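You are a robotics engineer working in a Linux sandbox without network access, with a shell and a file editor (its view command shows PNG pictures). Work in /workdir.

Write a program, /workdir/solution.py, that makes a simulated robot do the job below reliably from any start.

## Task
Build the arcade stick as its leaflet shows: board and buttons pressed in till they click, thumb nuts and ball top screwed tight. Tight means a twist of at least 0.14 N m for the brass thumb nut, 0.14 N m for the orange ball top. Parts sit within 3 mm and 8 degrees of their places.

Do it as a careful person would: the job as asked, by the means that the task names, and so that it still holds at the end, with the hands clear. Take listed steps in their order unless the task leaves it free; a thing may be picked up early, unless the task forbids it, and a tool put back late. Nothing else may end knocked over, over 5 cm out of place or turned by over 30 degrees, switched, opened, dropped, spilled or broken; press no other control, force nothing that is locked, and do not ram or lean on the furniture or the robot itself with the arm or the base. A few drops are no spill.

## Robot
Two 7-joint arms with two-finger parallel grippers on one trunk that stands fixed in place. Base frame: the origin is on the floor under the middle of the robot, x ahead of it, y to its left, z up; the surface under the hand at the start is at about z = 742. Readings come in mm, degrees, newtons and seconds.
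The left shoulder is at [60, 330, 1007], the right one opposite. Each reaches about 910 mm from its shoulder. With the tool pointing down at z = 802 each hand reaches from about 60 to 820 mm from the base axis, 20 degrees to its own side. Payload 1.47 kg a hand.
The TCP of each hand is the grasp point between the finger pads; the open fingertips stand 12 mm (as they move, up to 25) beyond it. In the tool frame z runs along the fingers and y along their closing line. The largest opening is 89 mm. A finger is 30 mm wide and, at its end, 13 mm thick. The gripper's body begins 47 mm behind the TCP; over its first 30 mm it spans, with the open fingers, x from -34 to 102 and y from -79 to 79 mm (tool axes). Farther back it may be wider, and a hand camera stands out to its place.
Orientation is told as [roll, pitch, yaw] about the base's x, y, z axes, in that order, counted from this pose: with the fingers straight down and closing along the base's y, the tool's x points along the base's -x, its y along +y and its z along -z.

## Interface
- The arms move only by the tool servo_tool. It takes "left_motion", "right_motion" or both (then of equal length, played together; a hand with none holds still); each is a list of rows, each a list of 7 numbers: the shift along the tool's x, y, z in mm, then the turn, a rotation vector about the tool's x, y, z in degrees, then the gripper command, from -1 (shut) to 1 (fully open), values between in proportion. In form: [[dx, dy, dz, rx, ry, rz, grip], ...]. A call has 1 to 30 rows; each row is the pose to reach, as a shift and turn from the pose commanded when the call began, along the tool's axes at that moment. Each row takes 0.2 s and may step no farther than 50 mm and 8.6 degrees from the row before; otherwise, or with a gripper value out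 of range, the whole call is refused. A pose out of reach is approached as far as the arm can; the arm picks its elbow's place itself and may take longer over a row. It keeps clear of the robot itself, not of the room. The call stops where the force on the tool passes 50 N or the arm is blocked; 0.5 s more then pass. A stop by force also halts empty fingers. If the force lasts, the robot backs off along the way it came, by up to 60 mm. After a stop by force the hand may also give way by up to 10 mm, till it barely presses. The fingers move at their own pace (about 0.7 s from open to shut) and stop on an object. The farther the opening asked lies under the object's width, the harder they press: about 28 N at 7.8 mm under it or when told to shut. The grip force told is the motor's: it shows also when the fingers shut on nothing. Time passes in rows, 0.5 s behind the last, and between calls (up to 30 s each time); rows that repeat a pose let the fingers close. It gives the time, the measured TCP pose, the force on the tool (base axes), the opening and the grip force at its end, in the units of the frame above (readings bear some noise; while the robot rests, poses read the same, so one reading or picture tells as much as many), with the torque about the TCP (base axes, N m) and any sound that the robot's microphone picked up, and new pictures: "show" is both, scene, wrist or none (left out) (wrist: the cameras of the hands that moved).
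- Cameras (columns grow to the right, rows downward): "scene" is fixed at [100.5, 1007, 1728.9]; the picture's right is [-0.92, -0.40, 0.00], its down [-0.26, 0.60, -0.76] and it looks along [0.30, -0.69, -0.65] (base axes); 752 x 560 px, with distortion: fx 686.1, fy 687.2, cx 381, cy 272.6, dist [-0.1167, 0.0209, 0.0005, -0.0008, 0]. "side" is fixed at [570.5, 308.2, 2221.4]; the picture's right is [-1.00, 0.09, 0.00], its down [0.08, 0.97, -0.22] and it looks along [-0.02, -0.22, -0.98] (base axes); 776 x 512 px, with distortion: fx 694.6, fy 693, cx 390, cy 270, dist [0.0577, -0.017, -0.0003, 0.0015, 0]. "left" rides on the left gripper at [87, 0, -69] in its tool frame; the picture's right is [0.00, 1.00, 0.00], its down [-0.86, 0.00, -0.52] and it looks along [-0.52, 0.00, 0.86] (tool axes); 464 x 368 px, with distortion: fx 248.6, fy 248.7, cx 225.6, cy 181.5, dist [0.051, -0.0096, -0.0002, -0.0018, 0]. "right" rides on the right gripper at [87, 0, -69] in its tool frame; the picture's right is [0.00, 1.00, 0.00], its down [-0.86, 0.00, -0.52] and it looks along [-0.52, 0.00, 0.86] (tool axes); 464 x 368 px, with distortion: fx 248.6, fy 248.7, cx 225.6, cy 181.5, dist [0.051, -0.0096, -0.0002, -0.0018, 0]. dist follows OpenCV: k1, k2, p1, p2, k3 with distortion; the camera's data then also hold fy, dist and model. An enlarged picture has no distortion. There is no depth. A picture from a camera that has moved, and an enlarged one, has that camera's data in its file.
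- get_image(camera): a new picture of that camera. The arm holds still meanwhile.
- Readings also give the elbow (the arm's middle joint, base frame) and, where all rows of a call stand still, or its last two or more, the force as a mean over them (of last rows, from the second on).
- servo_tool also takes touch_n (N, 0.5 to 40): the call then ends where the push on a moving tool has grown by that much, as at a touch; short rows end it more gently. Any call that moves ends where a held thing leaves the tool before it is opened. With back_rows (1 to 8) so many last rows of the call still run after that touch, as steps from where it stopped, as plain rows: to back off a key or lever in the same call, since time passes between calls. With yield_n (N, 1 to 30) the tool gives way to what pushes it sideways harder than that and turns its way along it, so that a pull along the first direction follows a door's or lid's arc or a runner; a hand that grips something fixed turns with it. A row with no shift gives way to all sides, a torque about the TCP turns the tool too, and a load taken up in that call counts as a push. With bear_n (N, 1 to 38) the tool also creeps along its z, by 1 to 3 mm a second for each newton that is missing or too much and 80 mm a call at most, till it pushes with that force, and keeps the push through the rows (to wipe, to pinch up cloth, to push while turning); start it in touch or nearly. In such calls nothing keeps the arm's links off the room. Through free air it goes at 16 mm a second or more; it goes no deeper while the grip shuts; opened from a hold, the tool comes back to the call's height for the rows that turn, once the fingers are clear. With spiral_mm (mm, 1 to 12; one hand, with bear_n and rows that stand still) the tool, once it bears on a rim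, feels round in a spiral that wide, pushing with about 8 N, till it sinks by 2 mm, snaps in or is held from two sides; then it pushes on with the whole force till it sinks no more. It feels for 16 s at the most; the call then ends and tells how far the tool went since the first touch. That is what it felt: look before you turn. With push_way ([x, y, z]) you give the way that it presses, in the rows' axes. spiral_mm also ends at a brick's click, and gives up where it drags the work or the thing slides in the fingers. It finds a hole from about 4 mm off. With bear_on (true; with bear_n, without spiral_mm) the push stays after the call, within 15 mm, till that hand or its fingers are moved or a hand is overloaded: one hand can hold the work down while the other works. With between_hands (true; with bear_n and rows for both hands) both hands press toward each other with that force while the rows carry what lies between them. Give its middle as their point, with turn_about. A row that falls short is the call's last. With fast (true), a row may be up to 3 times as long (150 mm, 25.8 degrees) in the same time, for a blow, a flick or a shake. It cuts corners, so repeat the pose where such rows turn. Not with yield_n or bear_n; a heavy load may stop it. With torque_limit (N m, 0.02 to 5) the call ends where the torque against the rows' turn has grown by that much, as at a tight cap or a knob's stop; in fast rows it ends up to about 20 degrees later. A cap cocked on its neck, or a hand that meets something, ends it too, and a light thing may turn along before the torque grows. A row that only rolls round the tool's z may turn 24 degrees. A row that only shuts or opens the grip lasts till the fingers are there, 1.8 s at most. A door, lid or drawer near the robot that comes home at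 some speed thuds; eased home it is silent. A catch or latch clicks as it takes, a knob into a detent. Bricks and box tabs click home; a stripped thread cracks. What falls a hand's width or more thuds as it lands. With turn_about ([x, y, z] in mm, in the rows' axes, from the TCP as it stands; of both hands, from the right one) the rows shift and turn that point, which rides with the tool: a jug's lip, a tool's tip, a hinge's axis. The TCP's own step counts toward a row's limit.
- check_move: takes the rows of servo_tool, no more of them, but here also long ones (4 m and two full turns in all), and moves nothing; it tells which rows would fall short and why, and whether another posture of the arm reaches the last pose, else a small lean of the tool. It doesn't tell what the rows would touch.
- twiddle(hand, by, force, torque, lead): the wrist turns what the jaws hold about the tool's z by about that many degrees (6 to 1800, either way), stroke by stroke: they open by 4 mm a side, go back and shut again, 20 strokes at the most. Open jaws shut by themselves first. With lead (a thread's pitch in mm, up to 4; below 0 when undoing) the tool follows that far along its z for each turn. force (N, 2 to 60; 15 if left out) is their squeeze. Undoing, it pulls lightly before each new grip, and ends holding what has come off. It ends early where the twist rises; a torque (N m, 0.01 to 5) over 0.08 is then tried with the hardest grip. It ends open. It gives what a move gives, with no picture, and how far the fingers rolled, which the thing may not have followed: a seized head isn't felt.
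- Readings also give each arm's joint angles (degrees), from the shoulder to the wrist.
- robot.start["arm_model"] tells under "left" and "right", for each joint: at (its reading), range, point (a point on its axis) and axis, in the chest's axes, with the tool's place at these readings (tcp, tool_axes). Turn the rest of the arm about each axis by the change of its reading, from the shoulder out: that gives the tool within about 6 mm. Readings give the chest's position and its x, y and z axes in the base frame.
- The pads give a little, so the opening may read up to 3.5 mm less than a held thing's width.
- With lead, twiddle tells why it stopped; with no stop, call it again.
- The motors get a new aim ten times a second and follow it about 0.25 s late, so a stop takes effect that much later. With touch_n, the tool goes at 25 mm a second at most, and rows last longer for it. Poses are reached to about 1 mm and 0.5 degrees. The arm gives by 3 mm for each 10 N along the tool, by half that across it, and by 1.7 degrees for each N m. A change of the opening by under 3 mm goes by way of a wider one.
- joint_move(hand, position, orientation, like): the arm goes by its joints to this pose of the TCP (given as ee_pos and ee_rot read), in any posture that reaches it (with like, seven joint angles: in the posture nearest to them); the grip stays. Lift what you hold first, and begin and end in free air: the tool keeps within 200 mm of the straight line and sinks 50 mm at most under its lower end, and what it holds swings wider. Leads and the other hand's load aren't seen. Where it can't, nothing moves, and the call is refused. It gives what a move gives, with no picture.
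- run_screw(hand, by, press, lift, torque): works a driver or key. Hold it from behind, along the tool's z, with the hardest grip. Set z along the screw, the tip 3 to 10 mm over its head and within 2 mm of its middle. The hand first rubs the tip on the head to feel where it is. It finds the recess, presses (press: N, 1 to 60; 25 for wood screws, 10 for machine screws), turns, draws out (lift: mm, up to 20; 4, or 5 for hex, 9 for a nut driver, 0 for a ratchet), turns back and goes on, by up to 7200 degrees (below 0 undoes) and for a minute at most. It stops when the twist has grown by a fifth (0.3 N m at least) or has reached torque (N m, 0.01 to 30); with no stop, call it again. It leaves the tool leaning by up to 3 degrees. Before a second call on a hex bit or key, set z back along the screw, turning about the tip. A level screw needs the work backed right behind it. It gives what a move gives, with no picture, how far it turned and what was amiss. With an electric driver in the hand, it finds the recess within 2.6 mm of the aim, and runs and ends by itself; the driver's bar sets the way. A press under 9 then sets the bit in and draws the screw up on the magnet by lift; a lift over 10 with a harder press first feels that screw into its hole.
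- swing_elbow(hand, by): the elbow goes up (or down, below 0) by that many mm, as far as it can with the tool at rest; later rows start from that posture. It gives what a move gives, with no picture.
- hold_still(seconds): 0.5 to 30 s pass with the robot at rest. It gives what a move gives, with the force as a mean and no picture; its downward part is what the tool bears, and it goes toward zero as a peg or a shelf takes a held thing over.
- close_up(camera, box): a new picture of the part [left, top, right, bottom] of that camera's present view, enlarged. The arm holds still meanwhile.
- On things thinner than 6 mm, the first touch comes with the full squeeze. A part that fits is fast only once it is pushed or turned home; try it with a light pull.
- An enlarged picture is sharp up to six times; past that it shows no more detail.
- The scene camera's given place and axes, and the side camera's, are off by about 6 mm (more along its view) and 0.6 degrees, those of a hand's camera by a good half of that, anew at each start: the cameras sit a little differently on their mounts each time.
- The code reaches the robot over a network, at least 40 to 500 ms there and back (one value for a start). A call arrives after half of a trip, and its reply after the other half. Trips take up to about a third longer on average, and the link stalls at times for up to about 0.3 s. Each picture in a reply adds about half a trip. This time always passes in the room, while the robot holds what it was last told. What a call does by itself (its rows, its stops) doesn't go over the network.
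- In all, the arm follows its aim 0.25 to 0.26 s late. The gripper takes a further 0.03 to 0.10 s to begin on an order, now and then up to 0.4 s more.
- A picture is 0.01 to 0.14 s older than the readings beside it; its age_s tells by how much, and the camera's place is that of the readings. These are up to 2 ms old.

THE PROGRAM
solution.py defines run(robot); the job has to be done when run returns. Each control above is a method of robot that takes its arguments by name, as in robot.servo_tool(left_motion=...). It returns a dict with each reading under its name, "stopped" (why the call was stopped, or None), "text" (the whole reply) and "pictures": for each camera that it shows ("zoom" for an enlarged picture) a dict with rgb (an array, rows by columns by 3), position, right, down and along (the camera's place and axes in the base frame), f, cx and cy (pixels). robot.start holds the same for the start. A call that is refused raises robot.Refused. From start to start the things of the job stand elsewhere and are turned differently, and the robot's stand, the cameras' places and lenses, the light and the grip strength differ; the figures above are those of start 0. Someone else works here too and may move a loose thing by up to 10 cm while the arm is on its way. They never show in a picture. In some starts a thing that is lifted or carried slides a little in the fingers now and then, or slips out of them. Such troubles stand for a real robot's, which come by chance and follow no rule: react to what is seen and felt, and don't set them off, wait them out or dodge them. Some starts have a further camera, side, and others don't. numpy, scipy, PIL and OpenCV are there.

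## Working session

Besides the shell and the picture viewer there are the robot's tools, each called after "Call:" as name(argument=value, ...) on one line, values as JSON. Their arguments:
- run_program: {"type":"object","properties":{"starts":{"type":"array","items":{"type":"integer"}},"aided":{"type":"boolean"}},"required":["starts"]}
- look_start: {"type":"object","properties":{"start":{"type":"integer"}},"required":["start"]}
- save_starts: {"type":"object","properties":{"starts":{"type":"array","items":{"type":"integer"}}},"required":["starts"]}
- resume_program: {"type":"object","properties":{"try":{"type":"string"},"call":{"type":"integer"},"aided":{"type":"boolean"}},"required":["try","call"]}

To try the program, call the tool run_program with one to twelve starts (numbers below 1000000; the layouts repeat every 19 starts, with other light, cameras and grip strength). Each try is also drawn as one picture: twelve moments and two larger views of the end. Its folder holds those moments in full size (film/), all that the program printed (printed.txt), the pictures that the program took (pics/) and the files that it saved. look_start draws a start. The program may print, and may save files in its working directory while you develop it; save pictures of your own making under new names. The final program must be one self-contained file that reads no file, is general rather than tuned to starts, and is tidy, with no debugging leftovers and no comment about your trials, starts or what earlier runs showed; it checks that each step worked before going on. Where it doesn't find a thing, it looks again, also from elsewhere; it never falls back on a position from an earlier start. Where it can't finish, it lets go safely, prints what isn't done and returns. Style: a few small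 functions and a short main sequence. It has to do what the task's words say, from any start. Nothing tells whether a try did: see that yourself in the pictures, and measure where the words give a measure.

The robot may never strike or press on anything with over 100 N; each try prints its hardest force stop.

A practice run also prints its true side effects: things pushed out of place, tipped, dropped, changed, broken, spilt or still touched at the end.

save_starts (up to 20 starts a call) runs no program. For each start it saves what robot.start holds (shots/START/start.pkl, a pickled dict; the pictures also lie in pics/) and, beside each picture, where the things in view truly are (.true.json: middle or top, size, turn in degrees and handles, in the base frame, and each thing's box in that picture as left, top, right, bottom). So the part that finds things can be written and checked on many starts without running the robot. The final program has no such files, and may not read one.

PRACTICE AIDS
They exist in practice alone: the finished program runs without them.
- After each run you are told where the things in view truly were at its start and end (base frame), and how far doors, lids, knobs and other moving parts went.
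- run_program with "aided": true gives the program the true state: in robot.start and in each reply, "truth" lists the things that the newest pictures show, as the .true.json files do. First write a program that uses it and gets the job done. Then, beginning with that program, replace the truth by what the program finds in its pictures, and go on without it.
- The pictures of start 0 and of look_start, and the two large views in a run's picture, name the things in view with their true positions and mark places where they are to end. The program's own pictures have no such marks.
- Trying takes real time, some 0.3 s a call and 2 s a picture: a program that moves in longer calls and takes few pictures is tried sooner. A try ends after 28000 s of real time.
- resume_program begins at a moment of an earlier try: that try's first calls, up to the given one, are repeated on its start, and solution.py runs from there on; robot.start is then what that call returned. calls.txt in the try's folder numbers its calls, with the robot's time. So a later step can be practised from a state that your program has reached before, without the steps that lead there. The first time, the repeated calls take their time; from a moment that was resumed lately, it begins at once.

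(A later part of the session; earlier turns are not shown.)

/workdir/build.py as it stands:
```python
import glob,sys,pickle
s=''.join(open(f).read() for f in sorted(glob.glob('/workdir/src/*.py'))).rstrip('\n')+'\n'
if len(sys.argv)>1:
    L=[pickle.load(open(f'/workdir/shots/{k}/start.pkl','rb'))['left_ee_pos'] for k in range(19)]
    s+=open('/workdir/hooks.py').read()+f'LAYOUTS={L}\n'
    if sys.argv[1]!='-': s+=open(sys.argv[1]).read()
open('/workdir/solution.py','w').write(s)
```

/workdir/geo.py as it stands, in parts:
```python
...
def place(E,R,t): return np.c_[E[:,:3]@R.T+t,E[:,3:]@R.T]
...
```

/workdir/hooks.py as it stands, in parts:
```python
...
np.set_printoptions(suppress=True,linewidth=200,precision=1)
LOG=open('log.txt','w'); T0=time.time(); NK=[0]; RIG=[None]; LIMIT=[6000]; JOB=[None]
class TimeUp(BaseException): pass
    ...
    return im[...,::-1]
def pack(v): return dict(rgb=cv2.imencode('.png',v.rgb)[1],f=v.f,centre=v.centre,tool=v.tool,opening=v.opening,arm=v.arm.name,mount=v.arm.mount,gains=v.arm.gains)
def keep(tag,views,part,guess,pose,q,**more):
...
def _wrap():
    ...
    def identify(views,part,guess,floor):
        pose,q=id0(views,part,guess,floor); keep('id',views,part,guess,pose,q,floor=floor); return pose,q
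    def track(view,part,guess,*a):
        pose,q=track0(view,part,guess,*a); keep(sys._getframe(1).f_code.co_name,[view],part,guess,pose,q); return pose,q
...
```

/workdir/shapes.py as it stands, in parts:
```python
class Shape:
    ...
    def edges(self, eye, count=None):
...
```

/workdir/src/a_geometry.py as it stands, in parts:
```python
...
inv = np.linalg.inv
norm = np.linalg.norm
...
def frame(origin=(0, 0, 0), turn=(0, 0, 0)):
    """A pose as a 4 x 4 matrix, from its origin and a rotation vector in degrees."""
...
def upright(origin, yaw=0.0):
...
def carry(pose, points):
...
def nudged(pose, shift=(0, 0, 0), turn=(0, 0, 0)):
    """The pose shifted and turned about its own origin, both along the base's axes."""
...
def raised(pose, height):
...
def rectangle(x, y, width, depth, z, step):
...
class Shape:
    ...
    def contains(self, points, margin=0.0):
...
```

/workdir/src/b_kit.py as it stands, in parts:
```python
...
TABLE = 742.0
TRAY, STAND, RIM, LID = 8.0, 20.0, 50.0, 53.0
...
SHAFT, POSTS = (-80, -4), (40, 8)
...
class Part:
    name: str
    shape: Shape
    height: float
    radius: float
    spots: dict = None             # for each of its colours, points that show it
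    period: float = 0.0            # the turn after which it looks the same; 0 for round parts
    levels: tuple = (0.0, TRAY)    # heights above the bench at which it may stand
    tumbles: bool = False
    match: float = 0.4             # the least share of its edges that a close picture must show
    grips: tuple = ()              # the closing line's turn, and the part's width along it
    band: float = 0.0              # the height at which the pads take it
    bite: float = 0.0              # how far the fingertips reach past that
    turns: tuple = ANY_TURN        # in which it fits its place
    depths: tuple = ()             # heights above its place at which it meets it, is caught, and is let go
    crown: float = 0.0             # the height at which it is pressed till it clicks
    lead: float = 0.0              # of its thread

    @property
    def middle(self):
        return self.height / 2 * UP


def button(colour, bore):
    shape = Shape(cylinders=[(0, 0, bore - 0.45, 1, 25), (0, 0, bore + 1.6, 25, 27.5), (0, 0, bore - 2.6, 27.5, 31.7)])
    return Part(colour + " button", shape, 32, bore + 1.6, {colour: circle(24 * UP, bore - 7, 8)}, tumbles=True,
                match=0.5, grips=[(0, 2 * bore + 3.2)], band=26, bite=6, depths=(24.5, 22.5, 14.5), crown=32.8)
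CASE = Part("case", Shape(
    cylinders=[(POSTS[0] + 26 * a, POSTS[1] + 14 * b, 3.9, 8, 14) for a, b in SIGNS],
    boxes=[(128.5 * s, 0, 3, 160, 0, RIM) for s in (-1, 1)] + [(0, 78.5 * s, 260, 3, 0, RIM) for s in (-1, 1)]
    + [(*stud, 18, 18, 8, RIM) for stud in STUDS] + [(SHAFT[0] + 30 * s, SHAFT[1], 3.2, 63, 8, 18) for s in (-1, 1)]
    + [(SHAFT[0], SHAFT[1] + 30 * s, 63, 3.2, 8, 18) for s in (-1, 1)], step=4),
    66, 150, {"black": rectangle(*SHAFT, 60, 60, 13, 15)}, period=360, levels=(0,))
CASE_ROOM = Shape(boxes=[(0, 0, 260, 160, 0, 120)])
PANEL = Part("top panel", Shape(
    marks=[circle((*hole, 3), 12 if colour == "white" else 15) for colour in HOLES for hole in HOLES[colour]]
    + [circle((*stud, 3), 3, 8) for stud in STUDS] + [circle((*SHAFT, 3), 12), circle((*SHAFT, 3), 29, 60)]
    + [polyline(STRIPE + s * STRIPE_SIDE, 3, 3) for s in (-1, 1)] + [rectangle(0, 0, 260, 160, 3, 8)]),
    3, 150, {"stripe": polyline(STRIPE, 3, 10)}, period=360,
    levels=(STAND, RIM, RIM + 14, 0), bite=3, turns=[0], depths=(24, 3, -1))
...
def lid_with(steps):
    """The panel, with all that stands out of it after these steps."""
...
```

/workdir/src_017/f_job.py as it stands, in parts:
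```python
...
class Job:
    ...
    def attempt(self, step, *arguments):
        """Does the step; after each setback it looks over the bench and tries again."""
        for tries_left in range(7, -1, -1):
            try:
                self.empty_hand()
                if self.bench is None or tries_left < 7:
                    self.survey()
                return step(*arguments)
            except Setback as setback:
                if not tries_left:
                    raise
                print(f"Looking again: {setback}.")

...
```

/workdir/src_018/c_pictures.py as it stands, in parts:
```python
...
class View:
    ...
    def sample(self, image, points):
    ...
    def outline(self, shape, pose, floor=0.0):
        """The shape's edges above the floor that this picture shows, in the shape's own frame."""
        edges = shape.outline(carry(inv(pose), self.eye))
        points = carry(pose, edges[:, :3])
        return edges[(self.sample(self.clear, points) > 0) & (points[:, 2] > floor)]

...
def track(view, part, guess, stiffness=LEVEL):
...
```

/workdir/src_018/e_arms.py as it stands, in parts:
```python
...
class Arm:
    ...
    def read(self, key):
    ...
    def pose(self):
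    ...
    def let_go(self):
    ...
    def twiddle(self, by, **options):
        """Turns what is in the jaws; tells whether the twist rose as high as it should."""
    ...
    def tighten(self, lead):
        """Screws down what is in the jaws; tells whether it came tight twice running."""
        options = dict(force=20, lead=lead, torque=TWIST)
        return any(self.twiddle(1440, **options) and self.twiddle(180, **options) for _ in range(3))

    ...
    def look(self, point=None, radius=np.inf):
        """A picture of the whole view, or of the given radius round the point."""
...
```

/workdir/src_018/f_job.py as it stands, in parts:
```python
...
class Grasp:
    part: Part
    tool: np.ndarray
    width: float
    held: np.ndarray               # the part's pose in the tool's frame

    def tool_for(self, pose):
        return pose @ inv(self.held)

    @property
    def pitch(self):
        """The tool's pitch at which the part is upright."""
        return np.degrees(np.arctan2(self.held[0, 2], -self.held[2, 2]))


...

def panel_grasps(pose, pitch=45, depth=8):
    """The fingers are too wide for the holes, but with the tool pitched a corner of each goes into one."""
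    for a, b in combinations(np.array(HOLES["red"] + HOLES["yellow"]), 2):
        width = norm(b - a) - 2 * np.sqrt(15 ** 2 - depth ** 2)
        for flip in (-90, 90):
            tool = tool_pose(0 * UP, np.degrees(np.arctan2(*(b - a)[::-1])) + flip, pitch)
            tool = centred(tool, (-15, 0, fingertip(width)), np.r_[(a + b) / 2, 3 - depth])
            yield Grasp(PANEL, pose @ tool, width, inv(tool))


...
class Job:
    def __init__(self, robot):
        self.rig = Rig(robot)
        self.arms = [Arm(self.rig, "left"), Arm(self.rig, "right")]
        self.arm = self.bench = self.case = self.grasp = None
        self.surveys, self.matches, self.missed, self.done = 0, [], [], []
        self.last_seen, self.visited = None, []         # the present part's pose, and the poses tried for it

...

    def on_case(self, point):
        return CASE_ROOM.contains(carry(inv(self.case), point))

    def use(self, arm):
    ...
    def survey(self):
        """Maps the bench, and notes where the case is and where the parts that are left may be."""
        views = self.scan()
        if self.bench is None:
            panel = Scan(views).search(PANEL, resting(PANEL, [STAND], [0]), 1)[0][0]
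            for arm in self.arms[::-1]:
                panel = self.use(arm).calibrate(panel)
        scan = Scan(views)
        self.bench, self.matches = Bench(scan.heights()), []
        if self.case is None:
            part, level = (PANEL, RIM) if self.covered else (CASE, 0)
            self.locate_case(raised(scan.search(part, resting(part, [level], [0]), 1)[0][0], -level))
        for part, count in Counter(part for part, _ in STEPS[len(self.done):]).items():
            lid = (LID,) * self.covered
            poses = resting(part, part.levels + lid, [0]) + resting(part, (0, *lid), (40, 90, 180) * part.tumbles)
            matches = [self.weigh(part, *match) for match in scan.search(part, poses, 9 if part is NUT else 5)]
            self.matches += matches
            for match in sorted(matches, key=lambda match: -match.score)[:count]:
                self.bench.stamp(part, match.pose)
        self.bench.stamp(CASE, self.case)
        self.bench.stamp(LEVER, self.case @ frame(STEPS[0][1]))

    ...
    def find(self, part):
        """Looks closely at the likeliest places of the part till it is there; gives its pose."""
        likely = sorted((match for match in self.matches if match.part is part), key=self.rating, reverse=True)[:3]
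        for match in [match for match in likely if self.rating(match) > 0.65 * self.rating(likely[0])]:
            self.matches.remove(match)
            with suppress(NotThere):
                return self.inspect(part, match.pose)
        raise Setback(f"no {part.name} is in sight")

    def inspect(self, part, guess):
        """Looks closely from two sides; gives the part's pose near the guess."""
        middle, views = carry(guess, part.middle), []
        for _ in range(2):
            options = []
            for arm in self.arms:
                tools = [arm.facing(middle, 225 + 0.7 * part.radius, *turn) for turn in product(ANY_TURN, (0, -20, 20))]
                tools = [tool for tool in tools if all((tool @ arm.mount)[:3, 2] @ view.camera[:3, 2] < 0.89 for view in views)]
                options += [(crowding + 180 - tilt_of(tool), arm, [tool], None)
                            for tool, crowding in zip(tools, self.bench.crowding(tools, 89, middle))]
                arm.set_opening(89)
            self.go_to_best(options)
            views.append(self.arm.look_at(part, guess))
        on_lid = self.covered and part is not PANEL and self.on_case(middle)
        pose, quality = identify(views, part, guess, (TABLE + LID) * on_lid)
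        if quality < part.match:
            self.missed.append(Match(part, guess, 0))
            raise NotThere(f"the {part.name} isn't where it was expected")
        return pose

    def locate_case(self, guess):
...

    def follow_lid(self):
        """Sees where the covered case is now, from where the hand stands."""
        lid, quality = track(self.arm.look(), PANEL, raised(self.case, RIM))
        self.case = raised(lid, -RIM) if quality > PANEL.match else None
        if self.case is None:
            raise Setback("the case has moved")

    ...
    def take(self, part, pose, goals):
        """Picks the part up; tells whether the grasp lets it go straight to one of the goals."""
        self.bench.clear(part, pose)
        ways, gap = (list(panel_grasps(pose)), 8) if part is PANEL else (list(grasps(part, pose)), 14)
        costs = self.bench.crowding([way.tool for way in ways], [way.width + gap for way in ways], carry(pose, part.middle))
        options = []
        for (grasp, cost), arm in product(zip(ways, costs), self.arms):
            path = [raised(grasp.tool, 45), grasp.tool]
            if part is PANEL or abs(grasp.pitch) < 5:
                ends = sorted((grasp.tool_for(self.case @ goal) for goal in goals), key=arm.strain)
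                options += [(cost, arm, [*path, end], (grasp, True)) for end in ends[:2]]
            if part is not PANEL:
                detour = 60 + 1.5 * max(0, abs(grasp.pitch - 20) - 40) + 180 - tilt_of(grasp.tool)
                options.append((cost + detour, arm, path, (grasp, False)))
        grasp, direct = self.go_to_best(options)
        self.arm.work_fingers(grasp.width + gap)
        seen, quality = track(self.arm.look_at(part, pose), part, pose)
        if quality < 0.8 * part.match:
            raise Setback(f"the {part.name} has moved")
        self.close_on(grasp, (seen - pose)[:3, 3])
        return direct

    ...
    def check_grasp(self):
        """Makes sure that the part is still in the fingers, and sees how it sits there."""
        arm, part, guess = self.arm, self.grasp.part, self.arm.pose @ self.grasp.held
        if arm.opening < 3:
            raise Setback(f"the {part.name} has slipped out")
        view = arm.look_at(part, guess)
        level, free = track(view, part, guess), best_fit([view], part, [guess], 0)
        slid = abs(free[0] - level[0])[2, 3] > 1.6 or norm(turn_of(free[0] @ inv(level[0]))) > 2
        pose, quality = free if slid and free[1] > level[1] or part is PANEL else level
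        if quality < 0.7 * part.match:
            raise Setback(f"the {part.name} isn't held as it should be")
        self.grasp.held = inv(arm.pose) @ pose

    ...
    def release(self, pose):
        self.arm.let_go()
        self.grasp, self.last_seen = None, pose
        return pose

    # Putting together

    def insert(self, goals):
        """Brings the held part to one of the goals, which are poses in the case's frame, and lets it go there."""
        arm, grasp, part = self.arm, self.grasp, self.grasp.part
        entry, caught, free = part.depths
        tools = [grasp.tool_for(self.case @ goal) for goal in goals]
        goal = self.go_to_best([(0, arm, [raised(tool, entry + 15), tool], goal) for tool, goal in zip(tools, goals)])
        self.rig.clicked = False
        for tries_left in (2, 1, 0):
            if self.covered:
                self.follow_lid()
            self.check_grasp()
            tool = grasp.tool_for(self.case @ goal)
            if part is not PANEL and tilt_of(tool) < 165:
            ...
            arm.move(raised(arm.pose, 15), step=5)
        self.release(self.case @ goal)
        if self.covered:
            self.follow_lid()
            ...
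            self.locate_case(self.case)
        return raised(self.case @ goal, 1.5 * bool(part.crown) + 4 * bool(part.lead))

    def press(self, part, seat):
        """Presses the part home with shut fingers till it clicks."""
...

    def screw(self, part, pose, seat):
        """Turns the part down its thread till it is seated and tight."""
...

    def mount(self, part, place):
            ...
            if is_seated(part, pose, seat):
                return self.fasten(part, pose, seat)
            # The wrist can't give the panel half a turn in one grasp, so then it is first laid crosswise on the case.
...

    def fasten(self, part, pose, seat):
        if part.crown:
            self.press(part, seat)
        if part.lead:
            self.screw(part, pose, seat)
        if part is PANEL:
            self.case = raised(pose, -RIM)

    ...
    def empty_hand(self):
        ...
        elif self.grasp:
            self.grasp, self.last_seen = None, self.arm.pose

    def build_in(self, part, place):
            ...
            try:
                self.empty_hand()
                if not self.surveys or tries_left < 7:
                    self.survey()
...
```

```bash
cd /workdir && python3 - <<'E'
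def sub(p,a,b,n=1):
    s=open(p).read(); assert s.count(a)==n,(p,a,s.count(a)); open(p,'w').write(s.replace(a,b))
B,C,E_,F='src/b_kit.py','src/c_pictures.py','src/e_arms.py','src/f_job.py'
sub(B,'''{"black": rectangle(*SHAFT, 60, 60, 13, 15)}, period=360, levels=(0,))''','''{"black": rectangle(*SHAFT, 60, 60, 13, 15)}, period=360, levels=(0,), match=0.35)''')
sub(C,'''        return edges[(self.sample(self.clear, points) > 0) & (points[:, 2] > floor)]''',
'''        floor = min(floor, points[:, 2].max(initial=0) - 2.5)
        return edges[(self.sample(self.clear, points) > 0) & (points[:, 2] > floor)]''')
sub(E_,'self.twiddle(180, **options) for _ in range(3))','self.twiddle(180, **options) for _ in range(4))')
sub(F,'''def panel_grasps(pose, pitch=45, depth=8):
    """The fingers are too wide for the holes, but with the tool pitched a corner of each goes into one."""
''','''def panel_grasps(pose, pitch=45):
    """The fingers are too wide for the holes, but with the tool pitched a corner of each goes into one."""
    depth = min(9, pose[2, 3] + 2.7 - TABLE)
''')
sub(F,'''    def on_case(self, point):
        return CASE_ROOM.contains(carry(inv(self.case), point))
''','''    @property
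    def landmark(self):
        """What the case is known by, and how high up that is."""
        return (lid_with(self.done + self.begun), RIM) if self.covered else (CASE, 0)

    def on_case(self, point):
        return self.case is not None and CASE_ROOM.contains(carry(inv(self.case), point))
''')
sub(F,'''        self.surveys, self.matches, self.missed, self.done = 0, [], [], []
''','''        self.surveys, self.matches, self.missed = 0, [], []
        self.done, self.begun = [], []                  # the steps that are done, and one whose part is in its place
''')
sub(F,'''            part, level = (PANEL, RIM) if self.covered else (CASE, 0)
            self.locate_case(raised(scan''','''            part, level = self.landmark
            self.locate_case(raised(scan''')
sub(F,'''        likely = sorted((match for match''','''        if self.last_seen is not None:
            with suppress(NotThere):
                return self.inspect(part, self.last_seen)
        likely = sorted((match for match''')
sub(F,'''on_lid = self.covered and part is not PANEL and self.on_case(middle)''','''on_lid = self.covered and self.on_case(middle)''')
sub(F,'''        part, level = (PANEL, RIM) if self.covered else (CASE, 0)
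        self.case = None
''','''        (part, level), self.case = self.landmark, None
''')
sub(F,'''    def follow_lid(self):
        """Sees where the covered case is now, from where the hand stands."""
        lid, quality = track(self.arm.look(), PANEL, raised(self.case, RIM))
        self.case = raised(lid, -RIM) if quality > PANEL.match else None
''','''    def follow_case(self):
        """Sees where the case is now, from where the hand stands."""
        part, level = self.landmark
        seen, quality = track(self.arm.look(), part, raised(self.case, level))
        self.case = raised(seen, -level) if quality > 0.9 * part.match else None
''')
open('/dev/null','w')
E
grep -n "follow_lid\|begun" src/*.py
```

```text
src/f_job.py:66:        self.done, self.begun = [], []                  # the steps that are done, and one whose part is in its place
src/f_job.py:76:        return (lid_with(self.done + self.begun), RIM) if self.covered else (CASE, 0)
src/f_job.py:289:                self.follow_lid()
src/f_job.py:300:            self.follow_lid()
```

```bash
cd /workdir && cat > sub.py <<'E'
def sub(p,a,b,n=1):
    s=open(p).read(); assert s.count(a)==n,(p,a,s.count(a)); open(p,'w').write(s.replace(a,b))
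A,B,C,D,E_,F='src/a_geometry.py','src/b_kit.py','src/c_pictures.py','src/d_bench.py','src/e_arms.py','src/f_job.py'
E
python3 - <<'E'
exec(open('sub.py').read())
sub(F,'''        self.surveys, self.matches, self.missed = 0, [], []
        self.done, self.begun = [], []                  # the steps that are done, and one whose part is in its place
''','''        self.surveys, self.matches, self.missed, self.done = 0, [], [], []
''')
sub(F,'self.done + self.begun','self.done')
sub(F,'''            if self.covered:
                self.follow_lid()
            self.check_grasp()''','''            if part is not PANEL:
                self.follow_case()
            self.check_grasp()''')
sub(F,'''            self.follow_lid()
        elif''','''            self.follow_case()
        elif''')
sub(F,'''    def screw(self, part, pose, seat):''','''    def screw(self, part, pose, place):''')
sub(F,'''            arm.let_go()
            pose = self.inspect(part, raised(pose, seat[2, 3] - pose[2, 3]))
            if tight and pose[2, 3] < seat[2, 3] + 1.8:
''','''            arm.let_go()
            self.case = nudged(self.case, (arm.pose - tool)[:3, 3] * (1, 1, 0))
            self.follow_case()
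            pose = self.inspect(part, self.case @ frame(place))
            if tight and pose[2, 3] < TABLE + place[2] + 1.8:
''')
sub(F,'return self.fasten(part, pose, seat)','return self.fasten(part, pose, place)')
sub(F,'''    def fasten(self, part, pose, seat):
        if part.crown:
            self.press(part, seat)
        if part.lead:
            self.screw(part, pose, seat)
''','''    def fasten(self, part, pose, place):
        if part.crown:
            self.press(part, self.case @ frame(place))
        if part.lead:
            self.screw(part, pose, place)
''')
sub(F,'self.grasp, self.last_seen = None, self.arm.pose','self.grasp, self.last_seen = None, upright((*self.arm.pose[:2, 3], TABLE))')
sub(F,'if not self.surveys or tries_left < 7:','if self.bench is None or tries_left < 7:')
sub(F,'free if slid and free[1] > level[1] or part is PANEL else level','free if slid and free[1] > level[1] + 0.14 or part is PANEL else level')
sub(F,'''        for (grasp, cost), arm in product(zip(ways, costs), self.arms):
            path = [raised(grasp.tool, 45), grasp.tool]
''','''        for (grasp, cost), arm in product(zip(ways, costs), self.arms):
            path, cost = [raised(grasp.tool, 45), grasp.tool], cost + 40 * (part is PANEL and grasp.width < 30)
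''')
E
sed -n '/def take/,/def close_on/p' src/f_job.py
```

```text
    def take(self, part, pose, goals):
        """Picks the part up; tells whether the grasp lets it go straight to one of the goals."""
        self.bench.clear(part, pose)
        ways, gap = (list(panel_grasps(pose)), 8) if part is PANEL else (list(grasps(part, pose)), 14)
        costs = self.bench.crowding([way.tool for way in ways], [way.width + gap for way in ways], carry(pose, part.middle))
        options = []
        for (grasp, cost), arm in product(zip(ways, costs), self.arms):
            path, cost = [raised(grasp.tool, 45), grasp.tool], cost + 40 * (part is PANEL and grasp.width < 30)
            if part is PANEL or abs(grasp.pitch) < 5:
                ends = sorted((grasp.tool_for(self.case @ goal) for goal in goals), key=arm.strain)
                options += [(cost, arm, [*path, end], (grasp, True)) for end in ends[:2]]
            if part is not PANEL:
                detour = 60 + 1.5 * max(0, abs(grasp.pitch - 20) - 40) + 180 - tilt_of(grasp.tool)
                options.append((cost + detour, arm, path, (grasp, False)))
        grasp, direct = self.go_to_best(options)
        self.arm.work_fingers(grasp.width + gap)
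        seen, quality = track(self.arm.look_at(part, pose), part, pose)
        if quality < 0.8 * part.match:
            raise Setback(f"the {part.name} has moved")
        self.close_on(grasp, (seen - pose)[:3, 3])
        return direct

    def close_on(self, grasp, shift):
```

```bash
cd /workdir && python3 - <<'E'
exec(open('sub.py').read())
sub(F,'''            path, cost = [raised(grasp.tool, 45), grasp.tool], cost + 40 * (part is PANEL and grasp.width < 30)
''','''            path, cost = [raised(grasp.tool, 45), grasp.tool], cost + grasp.risk
''')
sub(F,'''    held: np.ndarray               # the part's pose in the tool's frame
''','''    held: np.ndarray               # the part's pose in the tool's frame
    risk: float = 0.0              # a cost for holding less well than others
''')
sub(F,'yield Grasp(PANEL, pose @ tool, width, inv(tool))','yield Grasp(PANEL, pose @ tool, width, inv(tool), risk=1.8 * (64 - norm(b - a)))')
sub(F,'''        self.release(self.case @ goal)
        if self.covered:''','''        pose = self.release(raised(self.case @ goal, 1.5 * bool(part.crown) + 4 * bool(part.lead)))
        if self.covered:''')
sub(F,'''        return raised(self.case @ goal, 1.5 * bool(part.crown) + 4 * bool(part.lead))
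''','''        return pose
''')
sub('hooks.py',"cv2.imencode('.png',v.rgb)[1]","cv2.imencode('.jpg',v.rgb,[cv2.IMWRITE_JPEG_QUALITY,96,cv2.IMWRITE_JPEG_SAMPLING_FACTOR,cv2.IMWRITE_JPEG_SAMPLING_FACTOR_444])[1]")
sub('hooks.py','LIMIT=[6000]','LIMIT=[9000]')
E
cat > var3.py <<'E'
def variant(s,robot):
    f0=Job.follow_case
    def follow_case(self):
        if self.covered: return f0(self)
        c=self.case
        try: f0(self)
        except Setback: pass
        self.case=c
    Job.follow_case=follow_case
E
python3 build.py var3.py && time python3 mock.py 0 && tail -3 /tmp/m/log.txt && grep -c . /tmp/m/log.txt; grep -A12 Traceback /tmp/m/log.txt | head -30
```

```text
The arcade stick is built.
DONE ball top case [375.93, -162.05, 742.0] yaw -89.3 tilt 0.0
    t1218 [70] l park<withdraw<run [350.0, 520.0, 1007.1] [-0.0, -0.0, 103.2] F[0.2, 0.4, 0.0] o88.8 j[0, 0, 0, 0, 0, 0, -110] 
END t1218 [70] cpu 78
912
real	1m12.697s
user	1m5.475s
sys	0m12.248s
```

```bash
cd /workdir && cp -r src src_019
```

```text
(no output)
```

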